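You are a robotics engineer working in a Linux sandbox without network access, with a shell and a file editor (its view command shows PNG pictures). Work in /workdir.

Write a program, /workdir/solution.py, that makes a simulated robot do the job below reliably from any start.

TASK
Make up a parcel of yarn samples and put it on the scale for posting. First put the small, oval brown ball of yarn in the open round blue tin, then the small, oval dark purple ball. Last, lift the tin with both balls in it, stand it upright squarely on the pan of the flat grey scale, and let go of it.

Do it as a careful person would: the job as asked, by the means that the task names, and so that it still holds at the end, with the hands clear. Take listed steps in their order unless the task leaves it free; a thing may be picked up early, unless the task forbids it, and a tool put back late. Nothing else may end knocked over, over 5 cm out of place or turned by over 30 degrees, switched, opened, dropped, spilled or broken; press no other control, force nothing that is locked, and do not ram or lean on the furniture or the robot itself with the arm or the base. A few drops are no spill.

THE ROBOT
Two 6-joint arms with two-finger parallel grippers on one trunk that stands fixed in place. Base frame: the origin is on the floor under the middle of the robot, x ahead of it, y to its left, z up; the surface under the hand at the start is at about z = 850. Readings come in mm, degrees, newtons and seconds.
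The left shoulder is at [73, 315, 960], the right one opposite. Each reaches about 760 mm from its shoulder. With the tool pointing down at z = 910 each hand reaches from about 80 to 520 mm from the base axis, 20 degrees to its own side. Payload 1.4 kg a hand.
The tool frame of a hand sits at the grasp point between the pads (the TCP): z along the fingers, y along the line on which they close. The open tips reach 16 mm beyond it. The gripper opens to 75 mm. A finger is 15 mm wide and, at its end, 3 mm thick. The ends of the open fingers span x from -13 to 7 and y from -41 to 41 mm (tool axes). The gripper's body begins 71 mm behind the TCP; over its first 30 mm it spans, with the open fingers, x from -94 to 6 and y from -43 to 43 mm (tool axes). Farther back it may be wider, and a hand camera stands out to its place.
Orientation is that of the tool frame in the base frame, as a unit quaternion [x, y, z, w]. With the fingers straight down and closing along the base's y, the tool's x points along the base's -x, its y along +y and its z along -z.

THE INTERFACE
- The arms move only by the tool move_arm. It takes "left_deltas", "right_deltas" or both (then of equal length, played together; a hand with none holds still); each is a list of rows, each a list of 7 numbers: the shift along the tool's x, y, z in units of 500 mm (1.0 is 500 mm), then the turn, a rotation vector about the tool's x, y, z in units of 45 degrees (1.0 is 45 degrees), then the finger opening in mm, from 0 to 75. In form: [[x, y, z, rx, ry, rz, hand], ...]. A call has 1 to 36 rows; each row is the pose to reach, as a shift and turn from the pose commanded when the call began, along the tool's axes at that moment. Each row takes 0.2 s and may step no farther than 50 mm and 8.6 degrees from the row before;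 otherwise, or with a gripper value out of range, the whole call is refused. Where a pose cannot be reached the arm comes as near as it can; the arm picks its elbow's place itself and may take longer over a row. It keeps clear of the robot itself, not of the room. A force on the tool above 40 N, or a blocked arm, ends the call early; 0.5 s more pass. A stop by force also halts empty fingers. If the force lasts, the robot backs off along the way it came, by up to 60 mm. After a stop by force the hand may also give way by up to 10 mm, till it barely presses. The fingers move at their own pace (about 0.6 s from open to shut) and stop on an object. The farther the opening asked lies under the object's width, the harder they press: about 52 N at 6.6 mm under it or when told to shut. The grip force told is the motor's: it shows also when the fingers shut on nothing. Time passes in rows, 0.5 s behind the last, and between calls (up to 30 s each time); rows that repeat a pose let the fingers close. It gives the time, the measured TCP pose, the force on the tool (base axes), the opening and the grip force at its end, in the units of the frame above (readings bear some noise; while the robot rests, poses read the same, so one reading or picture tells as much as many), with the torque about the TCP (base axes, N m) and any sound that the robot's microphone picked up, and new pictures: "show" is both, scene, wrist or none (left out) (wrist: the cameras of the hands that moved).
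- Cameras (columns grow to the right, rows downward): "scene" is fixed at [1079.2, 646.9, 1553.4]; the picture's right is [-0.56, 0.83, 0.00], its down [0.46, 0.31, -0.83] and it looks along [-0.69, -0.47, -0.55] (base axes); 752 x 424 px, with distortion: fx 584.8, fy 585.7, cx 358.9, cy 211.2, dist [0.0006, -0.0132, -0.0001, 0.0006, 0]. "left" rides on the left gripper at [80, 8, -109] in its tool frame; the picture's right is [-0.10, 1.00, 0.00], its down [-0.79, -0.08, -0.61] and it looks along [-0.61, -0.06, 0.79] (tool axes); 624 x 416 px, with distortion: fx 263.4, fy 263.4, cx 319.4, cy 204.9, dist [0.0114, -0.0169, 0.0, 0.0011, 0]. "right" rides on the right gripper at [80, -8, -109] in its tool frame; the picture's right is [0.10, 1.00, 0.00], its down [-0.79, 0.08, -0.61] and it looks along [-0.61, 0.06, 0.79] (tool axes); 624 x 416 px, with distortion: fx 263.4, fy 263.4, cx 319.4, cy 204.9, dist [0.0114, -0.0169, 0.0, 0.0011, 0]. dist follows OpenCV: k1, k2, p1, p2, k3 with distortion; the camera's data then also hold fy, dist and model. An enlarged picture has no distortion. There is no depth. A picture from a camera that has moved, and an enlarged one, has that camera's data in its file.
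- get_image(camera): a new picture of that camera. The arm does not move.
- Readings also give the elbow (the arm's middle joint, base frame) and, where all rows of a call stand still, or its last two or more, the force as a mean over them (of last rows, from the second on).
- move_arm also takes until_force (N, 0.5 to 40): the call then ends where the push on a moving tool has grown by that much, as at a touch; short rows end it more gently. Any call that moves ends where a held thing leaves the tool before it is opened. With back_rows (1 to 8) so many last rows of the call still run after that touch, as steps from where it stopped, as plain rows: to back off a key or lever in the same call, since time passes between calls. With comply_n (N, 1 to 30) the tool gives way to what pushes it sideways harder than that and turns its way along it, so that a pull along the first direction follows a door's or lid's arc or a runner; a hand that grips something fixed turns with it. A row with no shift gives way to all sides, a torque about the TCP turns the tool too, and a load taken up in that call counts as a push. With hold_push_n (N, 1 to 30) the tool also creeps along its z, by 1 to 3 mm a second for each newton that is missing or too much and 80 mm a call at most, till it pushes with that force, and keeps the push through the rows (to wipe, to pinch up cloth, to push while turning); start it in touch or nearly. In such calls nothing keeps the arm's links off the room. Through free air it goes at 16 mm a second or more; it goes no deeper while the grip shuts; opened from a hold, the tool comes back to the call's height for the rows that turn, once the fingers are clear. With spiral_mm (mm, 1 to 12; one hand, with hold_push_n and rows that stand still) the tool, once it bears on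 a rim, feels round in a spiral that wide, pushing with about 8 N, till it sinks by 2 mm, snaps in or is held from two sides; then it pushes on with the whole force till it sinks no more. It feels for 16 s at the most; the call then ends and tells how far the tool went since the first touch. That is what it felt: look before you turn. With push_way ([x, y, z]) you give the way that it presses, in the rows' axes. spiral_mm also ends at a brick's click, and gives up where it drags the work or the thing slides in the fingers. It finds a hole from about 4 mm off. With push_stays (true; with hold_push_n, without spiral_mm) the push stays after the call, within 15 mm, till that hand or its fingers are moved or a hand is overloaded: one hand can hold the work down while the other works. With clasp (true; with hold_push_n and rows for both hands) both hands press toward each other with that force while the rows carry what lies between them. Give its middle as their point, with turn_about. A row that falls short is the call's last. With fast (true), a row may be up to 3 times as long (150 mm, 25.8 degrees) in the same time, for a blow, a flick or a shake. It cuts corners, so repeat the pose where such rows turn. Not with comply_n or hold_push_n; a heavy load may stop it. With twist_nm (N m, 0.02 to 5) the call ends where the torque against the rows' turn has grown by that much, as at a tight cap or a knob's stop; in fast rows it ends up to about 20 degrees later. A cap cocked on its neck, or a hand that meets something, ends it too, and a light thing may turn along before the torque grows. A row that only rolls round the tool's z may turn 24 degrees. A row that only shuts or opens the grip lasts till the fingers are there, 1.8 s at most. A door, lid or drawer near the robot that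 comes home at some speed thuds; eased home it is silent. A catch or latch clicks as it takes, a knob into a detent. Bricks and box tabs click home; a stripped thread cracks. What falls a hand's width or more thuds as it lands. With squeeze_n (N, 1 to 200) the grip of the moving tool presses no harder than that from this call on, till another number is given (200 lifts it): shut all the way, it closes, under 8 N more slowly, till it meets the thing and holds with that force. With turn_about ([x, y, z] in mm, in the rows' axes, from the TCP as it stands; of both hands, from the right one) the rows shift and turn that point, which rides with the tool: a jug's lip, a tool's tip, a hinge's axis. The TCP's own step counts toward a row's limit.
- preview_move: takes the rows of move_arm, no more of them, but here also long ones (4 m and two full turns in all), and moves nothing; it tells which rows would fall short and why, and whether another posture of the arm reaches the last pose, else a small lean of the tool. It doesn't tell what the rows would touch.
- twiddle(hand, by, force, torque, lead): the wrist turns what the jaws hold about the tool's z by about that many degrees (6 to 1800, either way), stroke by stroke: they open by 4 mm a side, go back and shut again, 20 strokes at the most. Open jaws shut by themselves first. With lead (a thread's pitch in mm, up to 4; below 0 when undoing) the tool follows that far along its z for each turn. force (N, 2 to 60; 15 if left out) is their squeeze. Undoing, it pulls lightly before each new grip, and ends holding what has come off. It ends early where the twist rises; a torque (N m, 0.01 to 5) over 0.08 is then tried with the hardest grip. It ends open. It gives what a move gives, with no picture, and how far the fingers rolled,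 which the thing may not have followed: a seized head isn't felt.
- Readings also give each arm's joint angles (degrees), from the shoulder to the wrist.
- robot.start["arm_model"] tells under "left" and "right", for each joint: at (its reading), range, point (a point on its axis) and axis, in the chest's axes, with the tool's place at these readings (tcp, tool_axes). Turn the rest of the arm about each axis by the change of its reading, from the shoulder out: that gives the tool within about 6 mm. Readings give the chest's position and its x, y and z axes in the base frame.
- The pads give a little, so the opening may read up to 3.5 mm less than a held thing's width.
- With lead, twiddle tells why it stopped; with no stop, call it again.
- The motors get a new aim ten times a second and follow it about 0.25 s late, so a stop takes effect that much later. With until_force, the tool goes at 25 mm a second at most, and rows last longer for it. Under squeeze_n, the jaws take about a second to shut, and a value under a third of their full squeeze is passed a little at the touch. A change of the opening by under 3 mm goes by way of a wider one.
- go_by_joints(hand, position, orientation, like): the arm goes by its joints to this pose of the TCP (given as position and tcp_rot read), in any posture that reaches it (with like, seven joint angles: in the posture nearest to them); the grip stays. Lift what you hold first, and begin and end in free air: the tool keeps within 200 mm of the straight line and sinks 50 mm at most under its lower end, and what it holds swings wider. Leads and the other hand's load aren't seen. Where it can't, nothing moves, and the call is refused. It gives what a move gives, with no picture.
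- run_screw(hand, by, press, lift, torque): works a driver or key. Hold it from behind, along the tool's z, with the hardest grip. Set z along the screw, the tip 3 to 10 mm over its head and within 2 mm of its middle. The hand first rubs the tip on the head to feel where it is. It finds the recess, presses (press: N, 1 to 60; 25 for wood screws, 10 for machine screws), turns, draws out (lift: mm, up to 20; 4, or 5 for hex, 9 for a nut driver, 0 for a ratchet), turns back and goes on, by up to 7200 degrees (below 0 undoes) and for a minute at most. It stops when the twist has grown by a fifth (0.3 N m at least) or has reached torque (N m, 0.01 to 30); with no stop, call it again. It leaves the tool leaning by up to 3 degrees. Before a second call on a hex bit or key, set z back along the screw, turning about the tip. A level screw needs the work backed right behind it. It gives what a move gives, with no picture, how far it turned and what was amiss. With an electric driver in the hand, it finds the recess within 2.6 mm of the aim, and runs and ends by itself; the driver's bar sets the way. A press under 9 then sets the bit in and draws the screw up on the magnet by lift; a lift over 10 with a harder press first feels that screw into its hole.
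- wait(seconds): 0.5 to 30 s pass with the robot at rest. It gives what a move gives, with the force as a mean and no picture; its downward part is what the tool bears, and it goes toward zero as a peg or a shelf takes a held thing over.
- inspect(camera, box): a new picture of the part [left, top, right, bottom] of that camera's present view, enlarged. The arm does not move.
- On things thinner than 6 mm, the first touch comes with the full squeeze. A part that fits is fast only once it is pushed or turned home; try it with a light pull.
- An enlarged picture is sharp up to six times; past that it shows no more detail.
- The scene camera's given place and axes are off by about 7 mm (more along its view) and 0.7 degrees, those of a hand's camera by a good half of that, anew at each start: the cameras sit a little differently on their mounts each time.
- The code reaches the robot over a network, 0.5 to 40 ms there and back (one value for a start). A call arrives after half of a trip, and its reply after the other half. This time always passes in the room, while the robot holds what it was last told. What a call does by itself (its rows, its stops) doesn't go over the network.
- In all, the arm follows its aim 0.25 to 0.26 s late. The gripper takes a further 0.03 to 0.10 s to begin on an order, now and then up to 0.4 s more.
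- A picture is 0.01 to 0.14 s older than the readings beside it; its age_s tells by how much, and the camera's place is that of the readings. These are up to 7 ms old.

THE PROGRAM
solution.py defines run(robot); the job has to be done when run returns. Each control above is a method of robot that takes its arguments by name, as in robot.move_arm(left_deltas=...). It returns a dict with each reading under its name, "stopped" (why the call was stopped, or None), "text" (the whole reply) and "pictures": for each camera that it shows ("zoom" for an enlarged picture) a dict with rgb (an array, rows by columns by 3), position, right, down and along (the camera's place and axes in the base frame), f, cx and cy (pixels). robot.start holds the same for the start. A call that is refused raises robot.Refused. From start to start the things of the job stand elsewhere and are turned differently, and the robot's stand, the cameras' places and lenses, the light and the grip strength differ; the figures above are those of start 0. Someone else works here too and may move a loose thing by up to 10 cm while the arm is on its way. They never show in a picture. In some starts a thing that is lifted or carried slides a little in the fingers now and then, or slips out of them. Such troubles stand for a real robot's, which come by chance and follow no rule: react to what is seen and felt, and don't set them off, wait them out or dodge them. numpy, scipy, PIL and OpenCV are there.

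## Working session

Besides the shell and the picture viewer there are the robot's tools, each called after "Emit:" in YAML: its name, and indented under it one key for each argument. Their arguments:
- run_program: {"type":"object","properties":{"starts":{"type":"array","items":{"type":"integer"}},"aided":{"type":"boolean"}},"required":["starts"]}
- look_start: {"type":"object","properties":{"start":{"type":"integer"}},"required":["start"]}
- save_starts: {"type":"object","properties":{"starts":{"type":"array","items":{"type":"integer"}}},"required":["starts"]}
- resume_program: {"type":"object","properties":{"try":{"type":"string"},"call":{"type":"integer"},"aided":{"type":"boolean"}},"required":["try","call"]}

Start 0 reads:
t: 0.0
left_position: [270.2, 582.1, 887.6]
left_tcp_rot: [-0.002, 1.0, 0.005, 0.001]
left_wrist_force: [0.7, -0.6, 1.0]
left_moment: [0.02, 0.02, 0.0]
left_gripper_width: 75.0
left_gripper_force: 0.1
left_joint angles: [-47.8, 25.8, 0.0, 94.0, 59.7, 90.4, -47.6]
left_elbow: [152.1, 399.1, 1200.4]
right_position: [396.7, -297.3, 884.4]
right_tcp_rot: [-0.005, 1.0, 0.004, -0.001]
right_wrist_force: [0.3, 0.0, 0.7]
right_moment: [0.0, 0.01, 0.01]
right_gripper_width: 75.4
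right_gripper_force: 0.0
right_joint angles: [0.3, 26.8, 0.0, 93.3, 60.0, 89.5, -0.3]
right_elbow: [197.8, -300.4, 1195.4]
chest position: [-0.1, 0.1, 960.0]
chest axes: [[1.0, 0.0, 0.0], [0.0, 1.0, 0.0], [0.0, 0.0, 1.0]]
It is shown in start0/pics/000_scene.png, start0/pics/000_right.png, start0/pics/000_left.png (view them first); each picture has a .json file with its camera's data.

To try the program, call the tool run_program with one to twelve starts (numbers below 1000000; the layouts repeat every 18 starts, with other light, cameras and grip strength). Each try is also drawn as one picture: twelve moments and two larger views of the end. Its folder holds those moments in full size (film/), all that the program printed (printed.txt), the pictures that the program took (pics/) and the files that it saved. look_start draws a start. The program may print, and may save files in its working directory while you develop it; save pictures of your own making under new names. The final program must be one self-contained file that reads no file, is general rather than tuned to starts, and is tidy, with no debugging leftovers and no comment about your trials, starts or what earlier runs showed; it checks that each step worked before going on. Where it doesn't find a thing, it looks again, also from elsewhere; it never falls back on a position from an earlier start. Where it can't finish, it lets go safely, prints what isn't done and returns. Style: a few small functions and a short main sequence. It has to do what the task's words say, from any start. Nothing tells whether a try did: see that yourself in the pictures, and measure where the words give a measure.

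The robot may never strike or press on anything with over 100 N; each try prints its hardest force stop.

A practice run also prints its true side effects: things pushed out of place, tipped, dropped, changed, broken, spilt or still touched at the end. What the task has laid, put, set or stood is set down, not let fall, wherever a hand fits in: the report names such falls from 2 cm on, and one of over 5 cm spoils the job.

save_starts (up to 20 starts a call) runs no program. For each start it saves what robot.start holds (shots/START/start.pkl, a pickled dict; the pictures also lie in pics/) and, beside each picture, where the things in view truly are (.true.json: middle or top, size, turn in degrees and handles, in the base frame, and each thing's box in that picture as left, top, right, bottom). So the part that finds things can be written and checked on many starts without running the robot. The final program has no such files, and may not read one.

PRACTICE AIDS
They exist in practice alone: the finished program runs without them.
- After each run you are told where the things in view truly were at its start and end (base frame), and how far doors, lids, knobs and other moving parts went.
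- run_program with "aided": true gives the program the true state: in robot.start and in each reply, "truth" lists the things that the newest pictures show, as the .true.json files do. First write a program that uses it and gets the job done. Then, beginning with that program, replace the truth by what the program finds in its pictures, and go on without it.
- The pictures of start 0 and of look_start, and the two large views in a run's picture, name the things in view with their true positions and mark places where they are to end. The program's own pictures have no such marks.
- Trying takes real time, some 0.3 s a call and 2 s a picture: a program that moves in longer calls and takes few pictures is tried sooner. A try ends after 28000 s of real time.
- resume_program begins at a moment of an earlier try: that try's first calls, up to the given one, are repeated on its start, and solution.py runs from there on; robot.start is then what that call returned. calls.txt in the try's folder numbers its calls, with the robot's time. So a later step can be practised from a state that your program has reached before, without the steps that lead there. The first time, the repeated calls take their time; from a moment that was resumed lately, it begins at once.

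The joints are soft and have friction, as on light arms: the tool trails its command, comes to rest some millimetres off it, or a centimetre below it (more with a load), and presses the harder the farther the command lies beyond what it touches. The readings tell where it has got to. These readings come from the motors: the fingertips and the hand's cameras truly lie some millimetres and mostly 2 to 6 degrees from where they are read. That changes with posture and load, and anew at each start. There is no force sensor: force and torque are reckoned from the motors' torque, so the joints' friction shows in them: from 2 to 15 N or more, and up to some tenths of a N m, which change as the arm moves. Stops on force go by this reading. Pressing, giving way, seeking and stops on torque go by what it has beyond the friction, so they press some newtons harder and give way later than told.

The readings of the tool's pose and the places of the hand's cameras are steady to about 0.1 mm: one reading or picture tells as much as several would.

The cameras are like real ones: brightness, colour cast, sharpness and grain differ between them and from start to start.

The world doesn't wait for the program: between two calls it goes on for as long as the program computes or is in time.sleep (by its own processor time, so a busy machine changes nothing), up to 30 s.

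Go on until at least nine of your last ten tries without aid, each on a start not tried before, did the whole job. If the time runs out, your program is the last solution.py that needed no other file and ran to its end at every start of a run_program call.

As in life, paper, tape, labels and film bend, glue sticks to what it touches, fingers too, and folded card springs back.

```bash
cd /workdir; ls -laR . | head -50; cat start0/pics/*.json; nproc; python3 -c "import sys, numpy, scipy, cv2, PIL; print(sys.version, numpy.__version__, scipy.__version__, cv2.__version__, PIL.__version__)"
```

```text
.:
total 16
drwxr-xr-x  4 agent agent 4096 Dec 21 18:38 .
drwxr-xr-x 22 root  root  4096 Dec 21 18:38 ..
drwxr-xr-x  2 agent agent 4096 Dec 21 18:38 pics
drwxr-xr-x  3 agent agent 4096 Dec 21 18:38 start0

./pics:
total 8
drwxr-xr-x 2 agent agent 4096 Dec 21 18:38 .
drwxr-xr-x 4 agent agent 4096 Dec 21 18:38 ..

./start0:
total 12
drwxr-xr-x 3 agent agent 4096 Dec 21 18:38 .
drwxr-xr-x 4 agent agent 4096 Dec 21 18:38 ..
drwxr-xr-x 2 agent agent 4096 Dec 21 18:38 pics

./start0/pics:
total 1060
drwxr-xr-x 2 agent agent   4096 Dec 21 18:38 .
drwxr-xr-x 3 agent agent   4096 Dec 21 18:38 ..
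-rw-r--r-- 1 agent agent    271 Jan  1  1970 000_left.json
-rw-r--r-- 1 agent agent 290327 Jan  1  1970 000_left.png
-rw-r--r-- 1 agent agent    271 Jan  1  1970 000_right.json
-rw-r--r-- 1 agent agent 307583 Jan  1  1970 000_right.png
-rw-r--r-- 1 agent agent    275 Jan  1  1970 000_scene.json
-rw-r--r-- 1 agent agent 462189 Jan  1  1970 000_scene.png
{"position": [189.7, 588.1, 996.8], "right": [0.0921, 0.9956, 0.0128], "down": [0.7857, -0.0806, 0.6134], "along": [0.6118, -0.0464, -0.7897], "f": 263.4, "cx": 319.4, "cy": 204.9, "fy": 263.4, "dist": [0.0114, -0.0169, 0.0, 0.0011, 0], "model": "radial", "age_s": 0.093}{"position": [317.1, -307.2, 994.4], "right": [-0.1096, 0.9939, 0.0095], "down": [0.7864, 0.0808, 0.6124], "along": [0.6079, 0.0745, -0.7905], "f": 263.4, "cx": 319.4, "cy": 204.9, "fy": 263.4, "dist": [0.0114, -0.0169, 0.0, 0.0011, 0], "model": "radial", "age_s": 0.102}{"position": [1079.2, 646.9, 1553.4], "right": [-0.5641, 0.8257, 0.0], "down": [0.4558, 0.3114, -0.8338], "along": [-0.6885, -0.4704, -0.552], "f": 584.8, "cx": 358.9, "cy": 211.2, "fy": 585.7, "dist": [0.0006, -0.0132, -0.0001, 0.0006, 0], "model": "radial", "age_s": 0.119}2
3.13.15 (main, Aug  5 2026, 12:25:43) [GCC 15.3.0] 2.3.5 1.16.1 4.12.0 12.3.0
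```

View /workdir/start0/pics/000_scene.png

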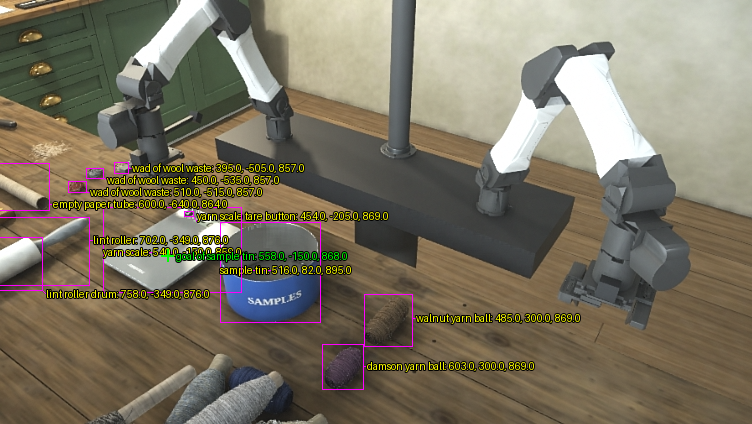

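View /workdir/start0/pics/000_right.png

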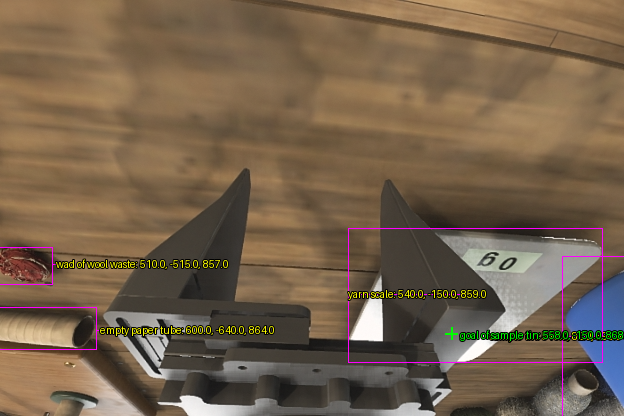

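View /workdir/start0/pics/000_left.png

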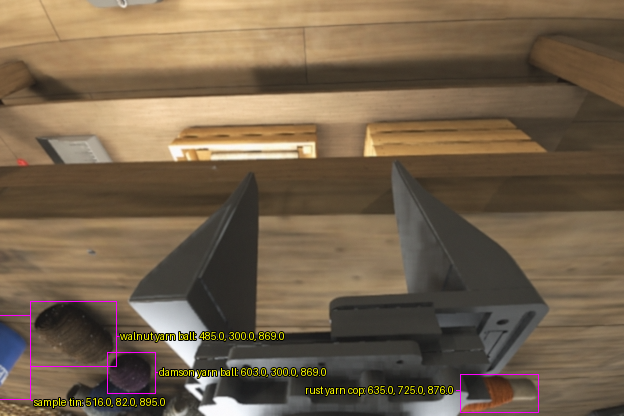

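Emit:
save_starts:
  starts: [0,1,2,3,4,5,6,7,8,9,10,11,12,13,14,15,16,17]

```text
shots/0: start.pkl, pics/000_scene.true.json, pics/000_right.true.json, pics/000_left.true.json
shots/1: start.pkl, pics/000_scene.true.json, pics/000_right.true.json, pics/000_left.true.json
shots/2: start.pkl, pics/000_scene.true.json, pics/000_right.true.json, pics/000_left.true.json
shots/3: start.pkl, pics/000_scene.true.json, pics/000_right.true.json, pics/000_left.true.json
shots/4: start.pkl, pics/000_scene.true.json, pics/000_right.true.json, pics/000_left.true.json
shots/5: start.pkl, pics/000_scene.true.json, pics/000_right.true.json, pics/000_left.true.json
shots/6: start.pkl, pics/000_scene.true.json, pics/000_right.true.json, pics/000_left.true.json
shots/7: start.pkl, pics/000_scene.true.json, pics/000_right.true.json, pics/000_left.true.json
shots/8: start.pkl, pics/000_scene.true.json, pics/000_right.true.json, pics/000_left.true.json
shots/9: start.pkl, pics/000_scene.true.json, pics/000_right.true.json, pics/000_left.true.json
shots/10: start.pkl, pics/000_scene.true.json, pics/000_right.true.json, pics/000_left.true.json
shots/11: start.pkl, pics/000_scene.true.json, pics/000_right.true.json, pics/000_left.true.json
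shots/12: start.pkl, pics/000_scene.true.json, pics/000_right.true.json, pics/000_left.true.json
shots/13: start.pkl, pics/000_scene.true.json, pics/000_right.true.json, pics/000_left.true.json
shots/14: start.pkl, pics/000_scene.true.json, pics/000_right.true.json, pics/000_left.true.json
shots/15: start.pkl, pics/000_scene.true.json, pics/000_right.true.json, pics/000_left.true.json
shots/16: start.pkl, pics/000_scene.true.json, pics/000_right.true.json, pics/000_left.true.json
shots/17: start.pkl, pics/000_scene.true.json, pics/000_right.true.json, pics/000_left.true.json
```

```bash
cd /workdir; ls -R shots/0; cat shots/0/pics/000_scene.true.json; python3 -c "
import pickle
s=pickle.load(open('shots/0/start.pkl','rb'))
for k,v in s.items():
    if k=='pictures':
        for c,p in v.items(): print(c,{a:(b if a!='rgb' else b.shape) for a,b in p.items()})
    else: print(k,':',v)
"
```

```text
shots/0:
pics
start.pkl

shots/0/pics:
000_left.json
000_left.png
000_left.true.json
000_right.json
000_right.png
000_right.true.json
000_scene.json
000_scene.png
000_scene.true.json
{"time_s": 0.0, "things": [{"name": "walnut yarn ball", "centre": [485.0, 300.0, 869.0], "size": [40.0, 40.0, 90.0], "yaw": -90.0, "tilt": 90, "foot_top_z": [845.0, 894.0], "box": [364, 294, 412, 346]}, {"name": "sample tin", "centre": [516.0, 82.0, 895.0], "size": [166.0, 166.0, 90.0], "yaw": 136.0, "tilt": 0, "foot_top_z": [850.0, 940.0], "box": [220, 222, 320, 322]}, {"name": "damson yarn ball", "centre": [603.0, 300.0, 869.0], "size": [40.0, 40.0, 67.0], "yaw": -90.0, "tilt": 90, "foot_top_z": [845.0, 894.0], "box": [322, 344, 363, 389]}, {"name": "yarn scale pan", "top": [558.0, -150.0, 868.0], "size": [146.0, 140.0], "yaw": -90.0}, {"name": "yarn scale tare button", "centre": [454.0, -205.0,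 869.0], "handles": [[454.0, -205.0, 871.0]], "moves": "slides", "axis": [0.0, 0.0, -1.0], "now": -0.0, "shut_open": [0.0, 2.0], "box": [184, 211, 193, 216]}, {"name": "yarn scale", "centre": [540.0, -150.0, 859.0], "size": [170.0, 220.0, 18.0], "yaw": -90.0, "tilt": 0, "foot_top_z": [850.0, 868.0], "box": [103, 207, 241, 292]}, {"name": "wad of wool waste", "centre": [395.0, -505.0, 857.0], "size": [32.0, 32.0, 14.0], "yaw": 10.0, "tilt": 0, "foot_top_z": [850.0, 864.0], "box": [114, 162, 128, 173]}, {"name": "wad of wool waste", "centre": [450.0, -535.0, 857.0], "size": [32.0, 32.0, 14.0], "yaw": -40.0, "tilt": 0, "foot_top_z": [850.0, 864.0], "box": [86, 168, 103, 178]}, {"name": "wad of wool waste", "centre": [510.0, -515.0, 857.0], "size": [32.0, 32.0, 14.0], "yaw": -90.0, "tilt": 0, "foot_top_z": [850.0, 864.0], "box": [68, 181, 86, 192]}, {"name": "lint roller", "centre": [702.0, -349.0, 876.0], "size": [220.0, 29.0, 29.0], "yaw": 0.0, "tilt": 9, "foot_top_z": [859.0, 892.0], "handles": [[645.0, -349.0, 876.0]], "box": [-26, 217, 89, 285]}, {"name": "lint roller drum", "centre": [758.0, -349.0, 876.0], "moves": "turns", "axis": [1.0, 0.0, 0.0], "pivot": [758.0, -349.0, 876.0], "now": -0.0, "shut_open": [0.0, 360.0], "box": [-29, 237, 42, 290]}, {"name": "rust yarn cop", "centre": [635.0, 725.0, 876.0], "size": [51.0, 51.0, 280.0], "yaw": 83.0, "tilt": 90, "foot_top_z": [850.0, 901.0]}, {"name": "empty paper tube", "centre": [600.0, -640.0, 864.0], "size": [30.0, 30.0, 280.0], "yaw": 90.0, "tilt": 90, "foot_top_z": [848.0, 880.0], "box": [-29, 163, 49, 210]}]}stopped : None
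text : t: 0.0
left_position: [270.2, 582.1, 887.6]
left_tcp_rot: [-0.002, 1.0, 0.005, 0.001]
left_wrist_force: [0.7, -0.6, 1.0]
left_moment: [0.02, 0.02, 0.0]
left_gripper_width: 75.0
left_gripper_force: 0.1
left_joint angles: [-47.8, 25.8, 0.0, 94.0, 59.7, 90.4, -47.6]
left_elbow: [152.1, 399.1, 1200.4]
right_position: [396.7, -297.3, 884.4]
right_tcp_rot: [-0.005, 1.0, 0.004, -0.001]
right_wrist_force: [0.3, 0.0, 0.7]
right_moment: [0.0, 0.01, 0.01]
right_gripper_width: 75.4
right_gripper_force: 0.0
right_joint angles: [0.3, 26.8, 0.0, 93.3, 60.0, 89.5, -0.3]
right_elbow: [197.8, -300.4, 1195.4]
chest position: [-0.1, 0.1, 960.0]
chest axes: [[1.0, 0.0, 0.0], [0.0, 1.0, 0.0], [0.0, 0.0, 1.0]]
t : 0.0
left_position : [270.2, 582.1, 887.6]
left_tcp_rot : [-0.002, 1.0, 0.005, 0.001]
left_wrist_force : [0.7, -0.6, 1.0]
left_moment : [0.02, 0.02, 0.0]
left_gripper_width : 75.0
left_gripper_force : 0.1
left_joint angles : [-47.8, 25.8, 0.0, 94.0, 59.7, 90.4, -47.6]
left_elbow : [152.1, 399.1, 1200.4]
right_position : [396.7, -297.3, 884.4]
right_tcp_rot : [-0.005, 1.0, 0.004, -0.001]
right_wrist_force : [0.3, 0.0, 0.7]
right_moment : [0.0, 0.01, 0.01]
right_gripper_width : 75.4
right_gripper_force : 0.0
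right_joint angles : [0.3, 26.8, 0.0, 93.3, 60.0, 89.5, -0.3]
right_elbow : [197.8, -300.4, 1195.4]
chest position : [-0.1, 0.1, 960.0]
chest axes : [[1.0, 0.0, 0.0], [0.0, 1.0, 0.0], [0.0, 0.0, 1.0]]
scene {'position': array([1079.2,  646.9, 1553.4]), 'right': array([-0.5641,  0.8257,  0.    ]), 'down': array([ 0.4558,  0.3114, -0.8338]), 'along': array([-0.6885, -0.4704, -0.552 ]), 'f': 584.8, 'cx': 358.9, 'cy': 211.2, 'fy': 585.7, 'dist': array([ 0.0006, -0.0132, -0.0001,  0.0006,  0.    ]), 'model': 'radial', 'age_s': 0.119, 'rgb': (424, 752, 3)}
right {'position': array([ 317.1, -307.2,  994.4]), 'right': array([-0.1096,  0.9939,  0.0095]), 'down': array([0.7864, 0.0808, 0.6124]), 'along': array([ 0.6079,  0.0745, -0.7905]), 'f': 263.4, 'cx': 319.4, 'cy': 204.9, 'fy': 263.4, 'dist': array([ 0.0114, -0.0169,  0.    ,  0.0011,  0.    ]), 'model': 'radial', 'age_s': 0.102, 'rgb': (416, 624, 3)}
left {'position': array([189.7, 588.1, 996.8]), 'right': array([0.0921, 0.9956, 0.0128]), 'down': array([ 0.7857, -0.0806,  0.6134]), 'along': array([ 0.6118, -0.0464, -0.7897]), 'f': 263.4, 'cx': 319.4, 'cy': 204.9, 'fy': 263.4, 'dist': array([ 0.0114, -0.0169,  0.    ,  0.0011,  0.    ]), 'model': 'radial', 'age_s': 0.093, 'rgb': (416, 624, 3)}
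arm_model : {'left': {'at': [-47.84, 25.79, 0.0, 93.98, 59.68, 90.37, -47.63], 'range': [[-148.0, 173.0], [-88.0, 118.0], [0.0, 0.0], [2.0, 175.0], [-88.0, 88.0], [2.0, 178.0], [-118.0, 118.0]], 'point': [[60.0, 300.0, -40.9], [73.4, 314.8, 0.0], [73.4, 314.8, 0.0], [150.5, 400.0, 237.7], [313.3, 579.7, 168.1], [340.3, 609.5, 94.5], [313.8, 580.6, 58.8]], 'axis': [[0.0, 0.0, -1.0], [-0.7413, 0.6712, 0.0], [0.0, 0.0, 0.0], [-0.7413, 0.6712, 0.0], [-0.7413, 0.6712, 0.0], [0.6712, 0.7412, 0.0095], [-0.0016, -0.0113, 0.9999]], 'slides': [False, False, False, False, False, False, False], 'tcp': [270.0, 581.9, -72.2], 'tool_axes': [[-1.0, -0.0037, -0.0017], [-0.0037, 0.9999, 0.0113], [0.0016, 0.0113, -0.9999]]}, 'right': {'at': [0.26, 26.83, 0.0, 93.31, 59.97, 89.53, -0.33], 'range': [[-148.0, 173.0], [-88.0, 118.0], [0.0, 0.0], [2.0, 175.0], [-88.0, 88.0], [2.0, 178.0], [-118.0, 118.0]], 'point': [[60.0, -300.0, -40.9], [80.0, -299.9, 0.0], [80.0, -299.9, 0.0], [199.2, -299.3, 235.6], [441.2, -298.2, 164.4], [480.5, -298.1, 90.4], [440.9, -298.0, 55.2]], 'axis': [[0.0, 0.0, 1.0], [-0.0045, 1.0, 0.0], [0.0, 0.0, 0.0], [-0.0045, 1.0, 0.0], [-0.0045, 1.0, 0.0], [-1.0, -0.0045, 0.002], [-0.002, 0.0082, -1.0]], 'slides': [False, False, False, False, False, False, False], 'tcp': [396.7, -297.4, -75.8], 'tool_axes': [[-0.9999, -0.0103, 0.0019], [-0.0103, 0.9999, 0.0082], [-0.002, 0.0082, -1.0]]}}
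```

```bash
cd /workdir; mkdir -p dev; cat > dev/mont.py <<'E'
import pickle, numpy as np, cv2, sys
def mont(starts, cam, out, cols=2):
    ims=[]
    for s in starts:
        d=pickle.load(open(f'shots/{s}/start.pkl','rb'))
        im=np.ascontiguousarray(d['pictures'][cam]['rgb'][:,:,::-1])
        cv2.putText(im,str(s),(10,30),0,1,(0,255,255),2)
        ims.append(im)
    while len(ims)%cols: ims.append(np.zeros_like(ims[0]))
    H=max(i.shape[0] for i in ims); W=max(i.shape[1] for i in ims)
    ims=[cv2.copyMakeBorder(i,0,H-i.shape[0],0,W-i.shape[1],0) for i in ims]
    cv2.imwrite(out,np.vstack([np.hstack(ims[i:i+cols]) for i in range(0,len(ims),cols)]))
if __name__=='__main__':
    mont(range(0,6),'scene','dev/m0.png'); mont(range(6,12),'scene','dev/m1.png'); mont(range(12,18),'scene','dev/m2.png')
E
python3 dev/mont.py
```

```text
(no output)
```

View /workdir/dev/m0.png

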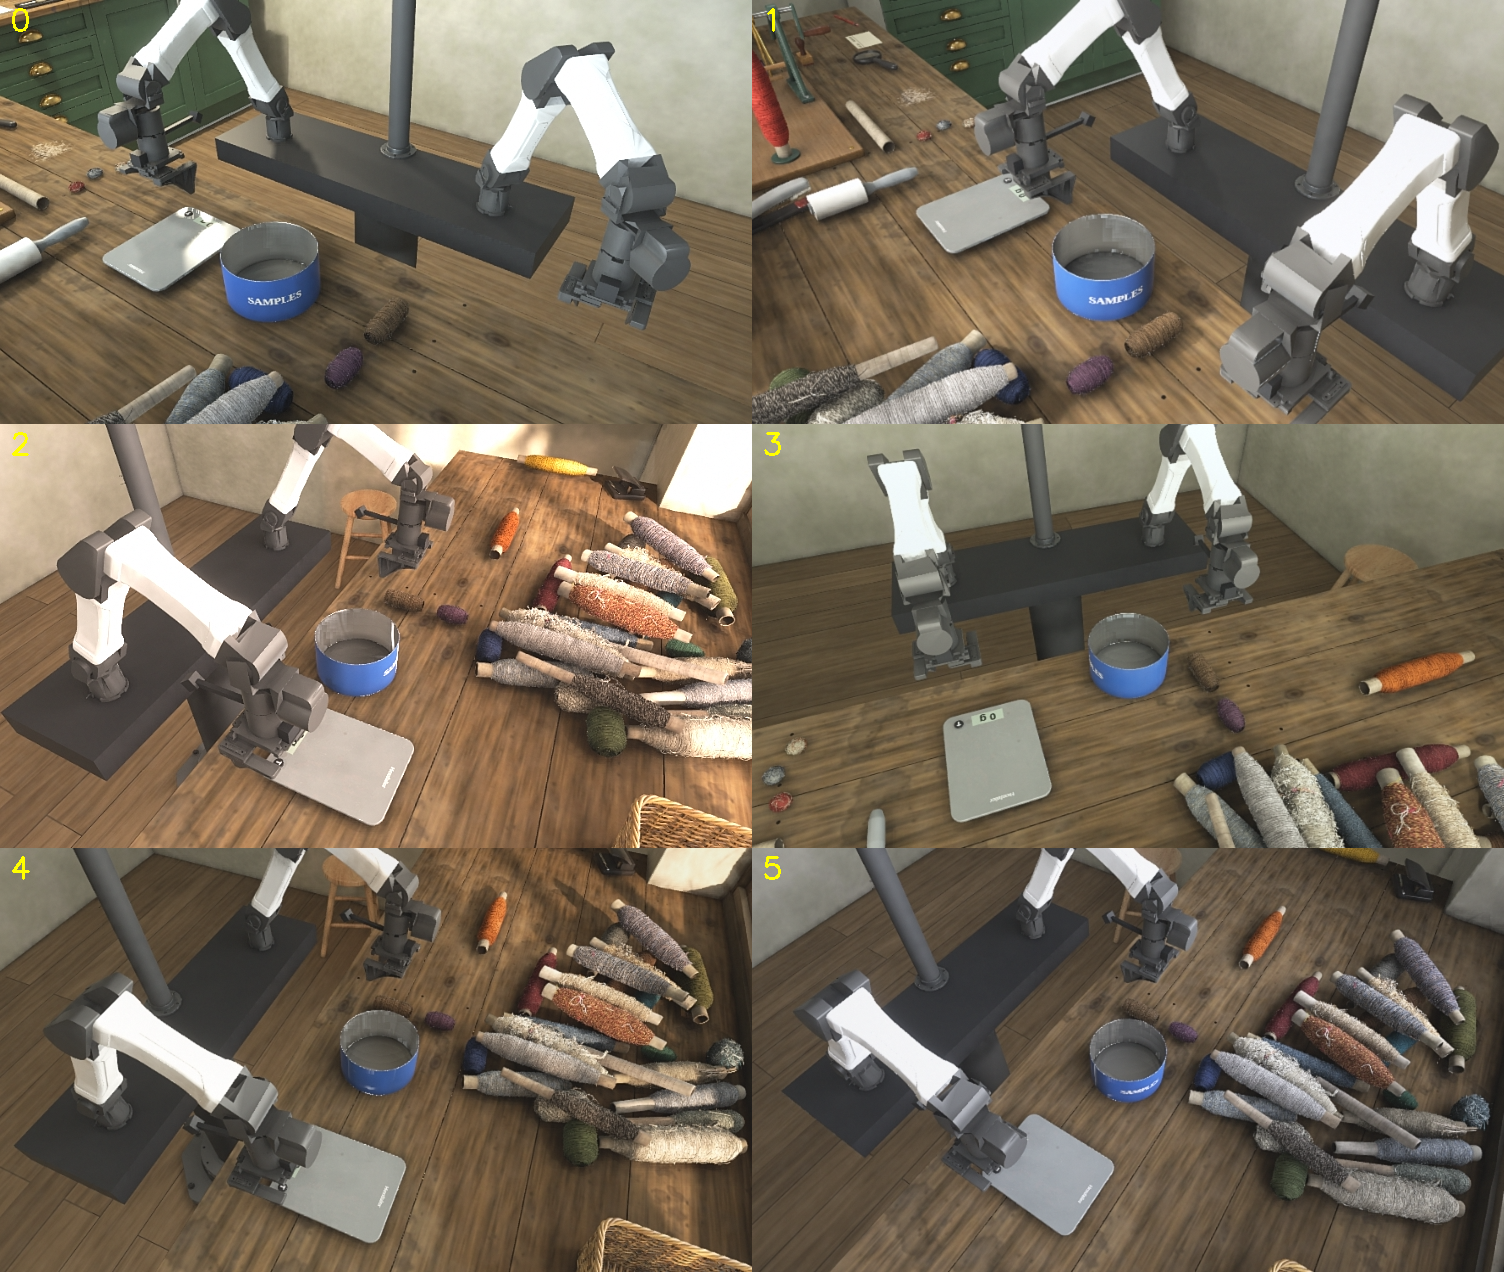

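View /workdir/dev/m1.png

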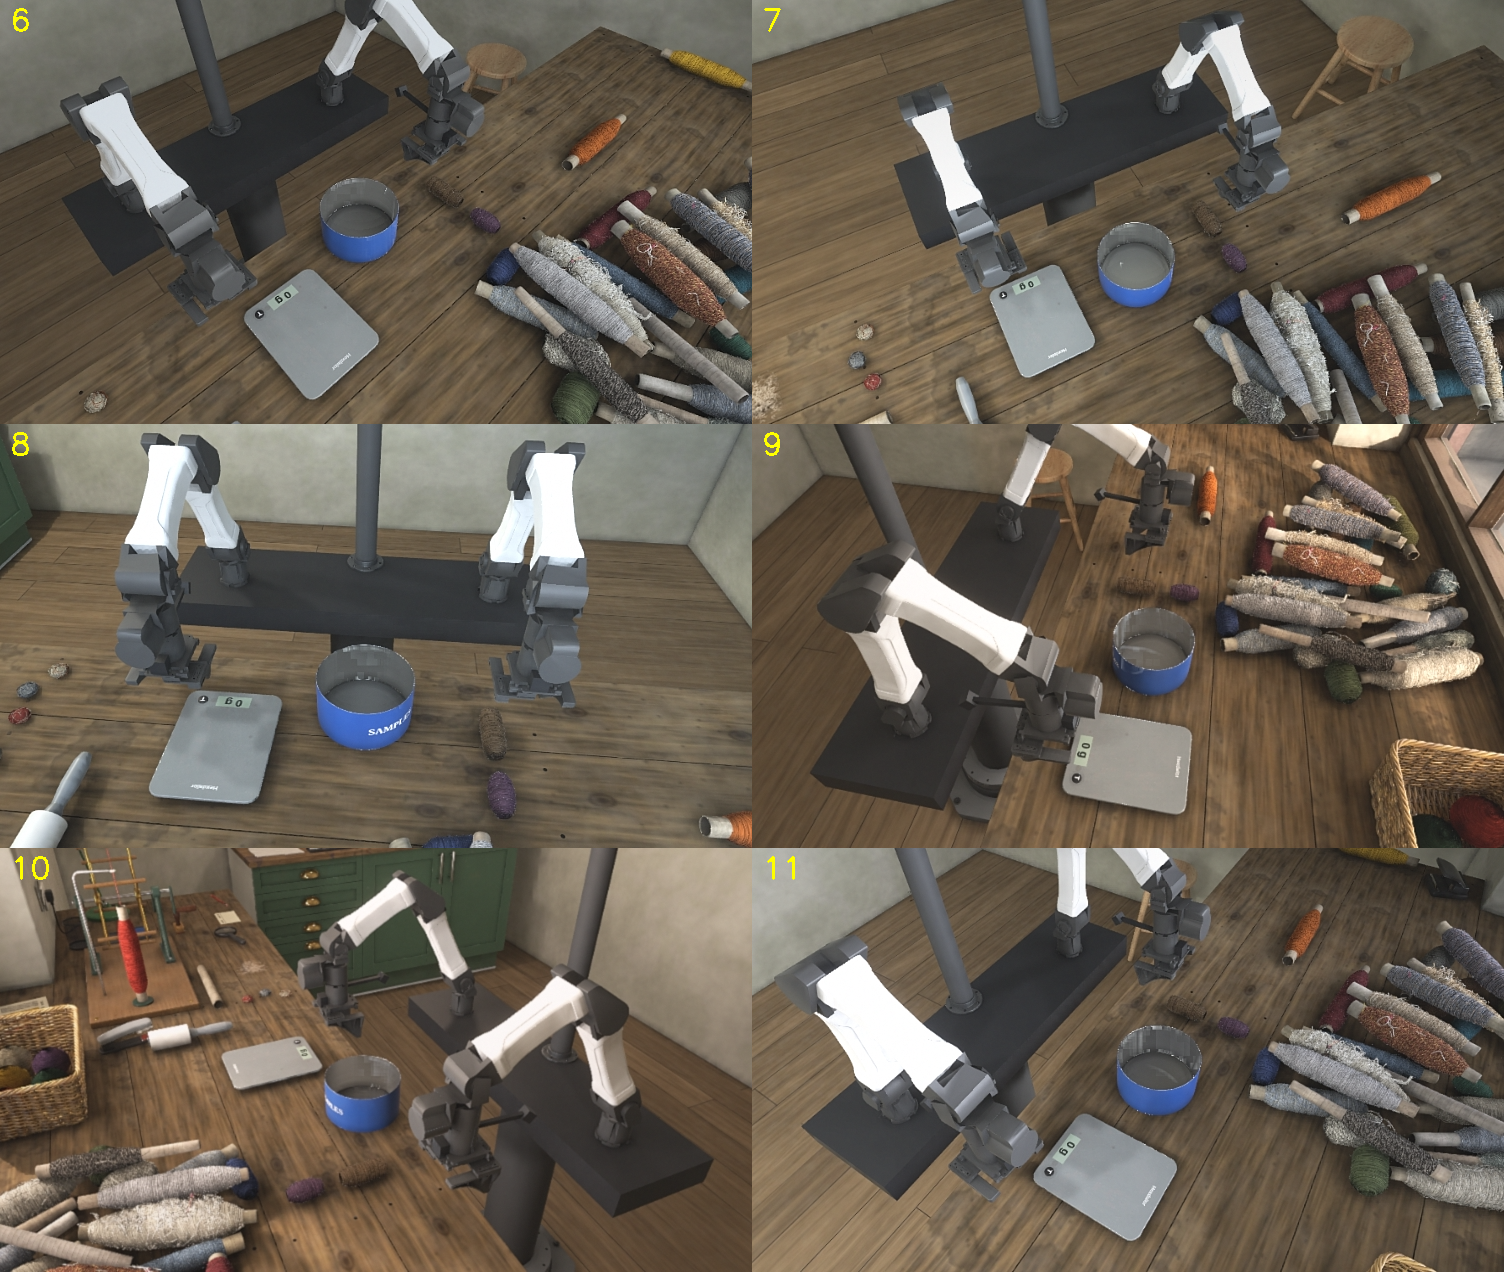

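View /workdir/dev/m2.png

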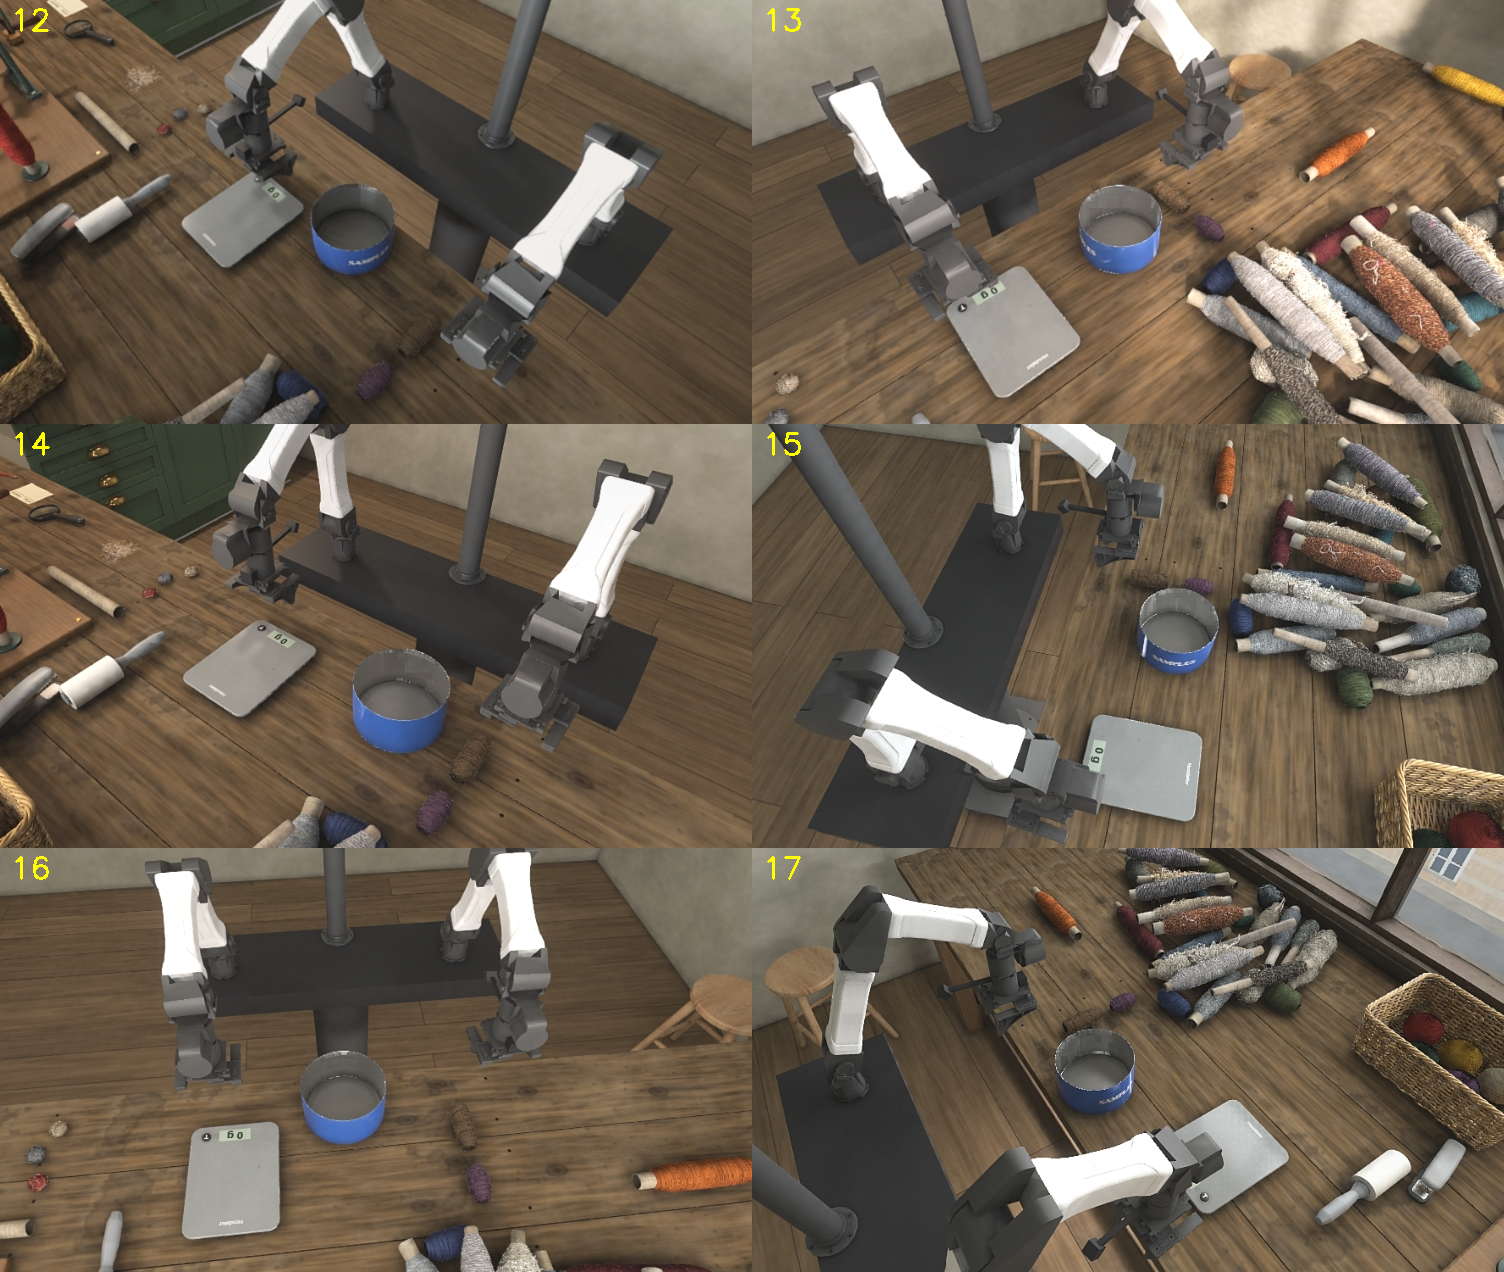

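```bash
cd /workdir; cat > dev/list.py <<'E'
import pickle, json, sys
for s in map(int,sys.argv[1:]):
    d=pickle.load(open(f'shots/{s}/start.pkl','rb'))
    t=json.load(open(f'shots/{s}/pics/000_scene.true.json'))['things']
    print('==',s,'L',d['left_position'],'R',d['right_position'],'chest',d['chest position'],'cam',d['pictures']['scene']['position'],d['pictures']['scene']['f'])
    o=[]
    for x in t:
        if any(k in x['name'] for k in ('ball','tin','scale')) and 'tare' not in x['name']:
            print('   ',x['name'],[int(v) for v in x.get('centre',x.get('top'))],[int(v) for v in x.get('size')],x.get('yaw'))
        else: o.append(x['name'][:12]+str([int(v) for v in x['centre'][:2]]).replace(' ',''))
    if len(sys.argv)<5: print('     ',' '.join(o))
E
python3 dev/list.py $(seq 0 17)
```

```text
== 0 L [270.2, 582.1, 887.6] R [396.7, -297.3, 884.4] chest [-0.1, 0.1, 960.0] cam [1079.2  646.9 1553.4] 584.8
    walnut yarn ball [485, 300, 869] [40, 40, 90] -90.0
    sample tin [516, 82, 895] [166, 166, 90] 136.0
    damson yarn ball [603, 300, 869] [40, 40, 67] -90.0
    yarn scale pan [558, -150, 868] [146, 140] -90.0
    yarn scale [540, -150, 859] [170, 220, 18] -90.0
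== 1 L [399.4, 300.6, 885.7] R [397.6, -297.3, 884.2] chest [0.1, 0.1, 960.0] cam [ 891.6  539.4 1556.3] 584.8
    walnut yarn ball [485, 100, 869] [40, 40, 90] -90.0
    sample tin [468, -48, 895] [166, 166, 90] 159.0
    damson yarn ball [603, 100, 869] [40, 40, 67] -90.0
    yarn scale pan [558, -350, 868] [146, 140] -90.0
    yarn scale [540, -350, 859] [170, 220, 18] -90.0
    navy yarn ball [706, 26, 873] [48, 48, 90] -173.0
== 2 L [399.1, 302.9, 885.2] R [398.1, -300.6, 884.5] chest [0.0, 0.3, 960.0] cam [ 752.7 -644.6 1558.8] 463.6
    walnut yarn ball [485, 200, 869] [40, 40, 90] -90.0
    sample tin [468, -29, 895] [166, 166, 90] 96.0
    damson yarn ball [603, 200, 869] [40, 40, 67] -90.0
    yarn scale pan [558, -250, 868] [146, 140] -90.0
    yarn scale [540, -250, 859] [170, 220, 18] -90.0
    navy yarn ball [706, 126, 873] [48, 48, 90] -173.0
== 3 L [396.4, 299.2, 885.5] R [393.7, -299.6, 884.4] chest [0.1, 0.1, 960.0] cam [1157.7 -191.4 1620.4] 469.1
    walnut yarn ball [585, 200, 869] [40, 40, 90] -90.0
    sample tin [509, 58, 895] [166, 166, 90] 0.0
    damson yarn ball [703, 200, 869] [40, 40, 67] -90.0
    yarn scale pan [658, -250, 868] [146, 140] -90.0
    yarn scale [640, -250, 859] [170, 220, 18] -90.0
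    navy yarn ball [806, 126, 873] [48, 48, 90] -173.0
== 4 L [398.7, 299.9, 886.7] R [397.3, -297.9, 885.6] chest [0.0, -0.0, 959.9] cam [ 703.1 -552.  1682.2] 456.8
    walnut yarn ball [485, 200, 869] [40, 40, 90] -90.0
    sample tin [510, 37, 895] [166, 166, 90] 159.0
    damson yarn ball [603, 200, 869] [40, 40, 67] -90.0
    yarn scale pan [558, -250, 868] [146, 140] -90.0
    yarn scale [540, -250, 859] [170, 220, 18] -90.0
    navy yarn ball [706, 126, 873] [48, 48, 90] -173.0
== 5 L [402.2, 300.6, 887.8] R [398.1, -299.1, 884.6] chest [0.1, 0.1, 960.0] cam [ 810.4 -440.2 1713.5] 443.5
    walnut yarn ball [485, 200, 869] [40, 40, 90] -90.0
    sample tin [543, 42, 895] [166, 166, 90] 54.0
    damson yarn ball [603, 200, 869] [40, 40, 67] -90.0
    yarn scale pan [558, -250, 868] [146, 140] -90.0
    yarn scale [540, -250, 859] [170, 220, 18] -90.0
    navy yarn ball [706, 126, 873] [48, 48, 90] -173.0
== 6 L [399.7, 297.6, 887.1] R [397.8, -300.3, 885.4] chest [0.2, -0.1, 960.1] cam [ 937.8 -383.  1651.5] 447.9
    walnut yarn ball [535, 250, 869] [40, 40, 90] -90.0
    sample tin [476, 29, 895] [166, 166, 90] 160.0
    damson yarn ball [653, 250, 869] [40, 40, 67] -90.0
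    yarn scale pan [608, -200, 868] [146, 140] -90.0
    yarn scale [590, -200, 859] [170, 220, 18] -90.0
    navy yarn ball [756, 176, 873] [48, 48, 90] -173.0
== 7 L [394.3, 300.3, 889.1] R [307.5, -300.3, 884.0] chest [-0.1, -0.0, 960.0] cam [1019.9 -315.  2053.7] 584.8
    walnut yarn ball [435, 200, 869] [40, 40, 90] -90.0
    sample tin [480, -15, 895] [166, 166, 90] -93.0
    damson yarn ball [553, 200, 869] [40, 40, 67] -90.0
    yarn scale pan [508, -250, 868] [146, 140] -90.0
    yarn scale [490, -250, 859] [170, 220, 18] -90.0
    navy yarn ball [656, 126, 873] [48, 48, 90] -173.0
== 8 L [393.5, 302.7, 889.4] R [397.7, -299.9, 884.6] chest [-0.1, 0.1, 960.2] cam [1088.    62.2 1575. ] 533.9
    walnut yarn ball [485, 250, 869] [40, 40, 90] -90.0
    sample tin [442, 31, 895] [166, 166, 90] 130.0
    damson yarn ball [603, 250, 869] [40, 40, 67] -90.0
    yarn scale pan [558, -200, 868] [146, 140] -90.0
    yarn scale [540, -200, 859] [170, 220, 18] -90.0
    navy yarn ball [706, 176, 873] [48, 48, 90] -173.0
== 9 L [397.6, 300.3, 885.6] R [305.6, -301.0, 884.6] chest [0.0, -0.1, 960.0] cam [ 519.8 -665.9 1666. ] 465.0
    walnut yarn ball [435, 150, 869] [40, 40, 90] -90.0
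    sample tin [500, -64, 895] [166, 166, 90] -80.0
    damson yarn ball [553, 150, 869] [40, 40, 67] -90.0
    yarn scale pan [508, -300, 868] [146, 140] -90.0
    yarn scale [490, -300, 859] [170, 220, 18] -90.0
    navy yarn ball [656, 76, 873] [48, 48, 90] -173.0
== 10 L [397.2, 299.3, 885.9] R [397.3, -300.6, 884.3] chest [0.1, -0.1, 960.1] cam [ 917.5  961.  1691.9] 584.8
    walnut yarn ball [585, 200, 869] [40, 40, 90] -90.0
    sample tin [499, -3, 895] [166, 166, 90] 95.0
    damson yarn ball [703, 200, 869] [40, 40, 67] -90.0
    yarn scale pan [658, -250, 868] [146, 140] -90.0
    yarn scale [640, -250, 859] [170, 220, 18] -90.0
    navy yarn ball [806, 126, 873] [48, 48, 90] -173.0
== 11 L [302.9, 302.4, 886.0] R [303.2, -299.8, 884.5] chest [-0.0, 0.2, 959.9] cam [ 695.7 -507.9 1651. ] 457.2
    walnut yarn ball [435, 250, 869] [40, 40, 90] -90.0
    sample tin [470, 34, 895] [166, 166, 90] -88.0
    damson yarn ball [553, 250, 869] [40, 40, 67] -90.0
    yarn scale pan [508, -200, 868] [146, 140] -90.0
    yarn scale [490, -200, 859] [170, 220, 18] -90.0
    navy yarn ball [656, 176, 873] [48, 48, 90] -173.0
== 12 L [396.4, 300.2, 885.0] R [396.3, -299.7, 884.6] chest [0.0, -0.0, 959.8] cam [ 819.9  381.3 1732.2] 500.4
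    walnut yarn ball [485, 200, 869] [40, 40, 90] -90.0
    sample tin [414, -40, 895] [166, 166, 90] 161.0
    damson yarn ball [603, 200, 869] [40, 40, 67] -90.0
    yarn scale pan [558, -250, 868] [146, 140] -90.0
    yarn scale [540, -250, 859] [170, 220, 18] -90.0
    navy yarn ball [706, 126, 873] [48, 48, 90] -173.0
== 13 L [398.5, 301.3, 886.0] R [399.1, -299.5, 884.7] chest [-0.2, -0.1, 960.2] cam [ 981.1 -360.1 1635.7] 460.7
    walnut yarn ball [485, 200, 869] [40, 40, 90] -90.0
    sample tin [502, 34, 895] [166, 166, 90] -16.0
    damson yarn ball [603, 200, 869] [40, 40, 67] -90.0
    yarn scale pan [558, -250, 868] [146, 140] -90.0
    yarn scale [540, -250, 859] [170, 220, 18] -90.0
    navy yarn ball [706, 126, 873] [48, 48, 90] -173.0
== 14 L [306.0, 300.0, 885.1] R [306.1, -297.6, 884.8] chest [-0.0, 0.1, 960.0] cam [ 923.   387.3 1573.7] 503.3
    walnut yarn ball [435, 250, 869] [40, 40, 90] -90.0
    sample tin [416, 98, 895] [166, 166, 90] -119.0
    damson yarn ball [553, 250, 869] [40, 40, 67] -90.0
    yarn scale pan [508, -200, 868] [146, 140] -90.0
    yarn scale [490, -200, 859] [170, 220, 18] -90.0
    navy yarn ball [656, 176, 873] [48, 48, 90] -173.0
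== 15 L [305.8, 300.6, 884.5] R [306.6, -302.0, 884.4] chest [-0.1, 0.0, 959.9] cam [ 490.  -479.  1736.9] 459.5
    walnut yarn ball [435, 250, 869] [40, 40, 90] -90.0
    sample tin [516, 96, 895] [166, 166, 90] 3.0
    damson yarn ball [553, 250, 869] [40, 40, 67] -90.0
    yarn scale pan [508, -200, 868] [146, 140] -90.0
    yarn scale [490, -200, 859] [170, 220, 18] -90.0
    navy yarn ball [656, 176, 873] [48, 48, 90] -173.0
== 16 L [396.8, 300.6, 885.2] R [396.1, -296.8, 884.0] chest [0.1, -0.1, 960.0] cam [1065.1  -63.7 1738.1] 506.5
    walnut yarn ball [585, 200, 869] [40, 40, 90] -90.0
    sample tin [506, -31, 895] [166, 166, 90] -59.0
    damson yarn ball [703, 200, 869] [40, 40, 67] -90.0
    yarn scale pan [658, -250, 868] [146, 140] -90.0
    yarn scale [640, -250, 859] [170, 220, 18] -90.0
    navy yarn ball [806, 126, 873] [48, 48, 90] -173.0
== 17 L [399.1, 300.1, 885.8] R [398.4, -297.9, 884.4] chest [-0.1, -0.2, 960.0] cam [ 217.5 -526.1 1714.8] 476.4
    walnut yarn ball [585, 200, 869] [40, 40, 90] -90.0
    sample tin [524, 34, 895] [166, 166, 90] 7.0
    damson yarn ball [703, 200, 869] [40, 40, 67] -90.0
    yarn scale pan [658, -250, 868] [146, 140] -90.0
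    yarn scale [640, -250, 859] [170, 220, 18] -90.0
    navy yarn ball [806, 126, 873] [48, 48, 90] -173.0
```

```bash
cd /workdir; cat > dev/lib0.py <<'E'
import numpy as np, cv2, pickle, time
from scipy.spatial.transform import Rotation as Rot
def attitude(yaw, tilt, roll=0):
    return (Rot.from_euler('z',yaw,degrees=True)*Rot.from_euler('y',180-tilt,degrees=True)*Rot.from_euler('z',roll,degrees=True))
def project(cam, P):
    P=np.atleast_2d(P)-cam['position']
    z=P@cam['along']; x=P@cam['right']/z; y=P@cam['down']/z
    k1,k2,p1,p2,k3=cam.get('dist',np.zeros(5))
    r2=x*x+y*y; g=1+k1*r2+k2*r2**2+k3*r2**3
    return np.c_[cam['f']*(x*g+2*p1*x*y+p2*(r2+2*x*x))+cam['cx'], cam.get('fy',cam['f'])*(y*g+p1*(r2+2*y*y)+2*p2*x*y)+cam['cy']]
class Bot:
    def __init__(s, robot):
        s.r=robot; s.last=robot.start; s.grip={'left':75,'right':75}; s.log=[]
    def pose(s,h): return np.array(s.last[h+'_position']), Rot.from_quat(s.last[h+'_tcp_rot'])
    def move(s,h,p,R,grip=None,step=30,hold=1,**kw):
        p0,R0=s.pose(h)
        if grip is not None: s.grip[h]=grip
        d=R0.inv().apply(np.array(p)-p0); w=(R0.inv()*R).as_rotvec(degrees=True)
        n=int(max(1,np.ceil(np.linalg.norm(d)/step),np.ceil(np.linalg.norm(w)/6)))
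        rows=[[*(d*k/n/500),*(w*k/n/45),s.grip[h]] for k in list(range(1,n+1))+[n]*hold]
        s.last=s.r.move_arm(**{h+'_deltas':rows},**kw)
        p1,R1=s.pose(h)
        print(h,'->',np.round(p),'err',np.round(p1-p,1),np.round((R1*R.inv()).as_rotvec(degrees=True),1),'F',s.last[h+'_wrist_force'],'w',s.last[h+'_gripper_width'],s.last['stopped'])
        return s.last
    def snap(s,cam,tag,box=None):
        r=s.r.get_image(camera=cam) if box is None else s.r.inspect(camera=cam,box=[int(b) for b in box])
        s.log.append((tag,r,{k:v for k,v in s.last.items() if k!='pictures'}))
        return r
    def zoom(s,tag,P,half):
        c=s.r.start['pictures']['scene']; u,v=project(c,P)[0]; h=half*c['f']/((np.array(P)-c['position'])@c['along'])
        H,W=c['rgb'].shape[:2]
        return s.snap('scene',tag,[max(0,u-h),max(0,v-h),min(W,u+h),min(H,v+h)])
    def save(s): pickle.dump(s.log,open('log.pkl','wb'))
    def truth(s,name):
        t=s.r.start['truth']
        t=t['things'] if isinstance(t,dict) else t
        for x in t:
            if x['name']==name: return np.array(x.get('centre',x.get('top')))
E
cat dev/lib0.py > solution.py; cat >> solution.py <<'E'
def run(robot):
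    b=Bot(robot)
    print(str(robot.start['truth'])[:600])
    w=b.truth('walnut yarn ball'); d=b.truth('damson yarn ball'); tin=b.truth('sample tin'); pan=b.truth('yarn scale pan')
    r=b.zoom('balls',(w+d)/2,140); print(r.keys()); print(r['text'][:500]); print({k:(v if k!='rgb' else v.shape) for k,v in r['pictures']['zoom'].items()})
    b.zoom('hand',b.pose('left')[0]+[0,0,80],150)
    b.zoom('tin',tin,130)
    print(robot.preview_move(left_deltas=[[0,0,-0.2,0,0,0,75],[-0.6,0,0,0,0,0,75]])['text'])
    p,R=b.pose('left')
    b.move('left',p+[0,0,80],R)
    b.move('left',[w[0]-60,w[1],1000],attitude(0,0)); r=b.snap('left','a'); print(r['text'])
    b.move('left',[w[0]-30,w[1],950],attitude(0,10)); b.snap('left','b')
    b.move('left',[w[0],w[1],920],attitude(0,25)); b.snap('left','c')
    b.zoom('hand2',b.pose('left')[0]+[-40,0,50],150)
    b.move('left',[d[0],d[1],950],attitude(0,45)); b.snap('left','d')
    b.zoom('hand3',b.pose('left')[0]+[-60,0,50],150)
    b.move('left',[d[0],d[1],960],attitude(0,45),grip=0,hold=3); b.snap('left','e')
    b.zoom('hand4',b.pose('left')[0]+[-60,0,50],150)
    b.save()
E
```

```text
(no output)
```

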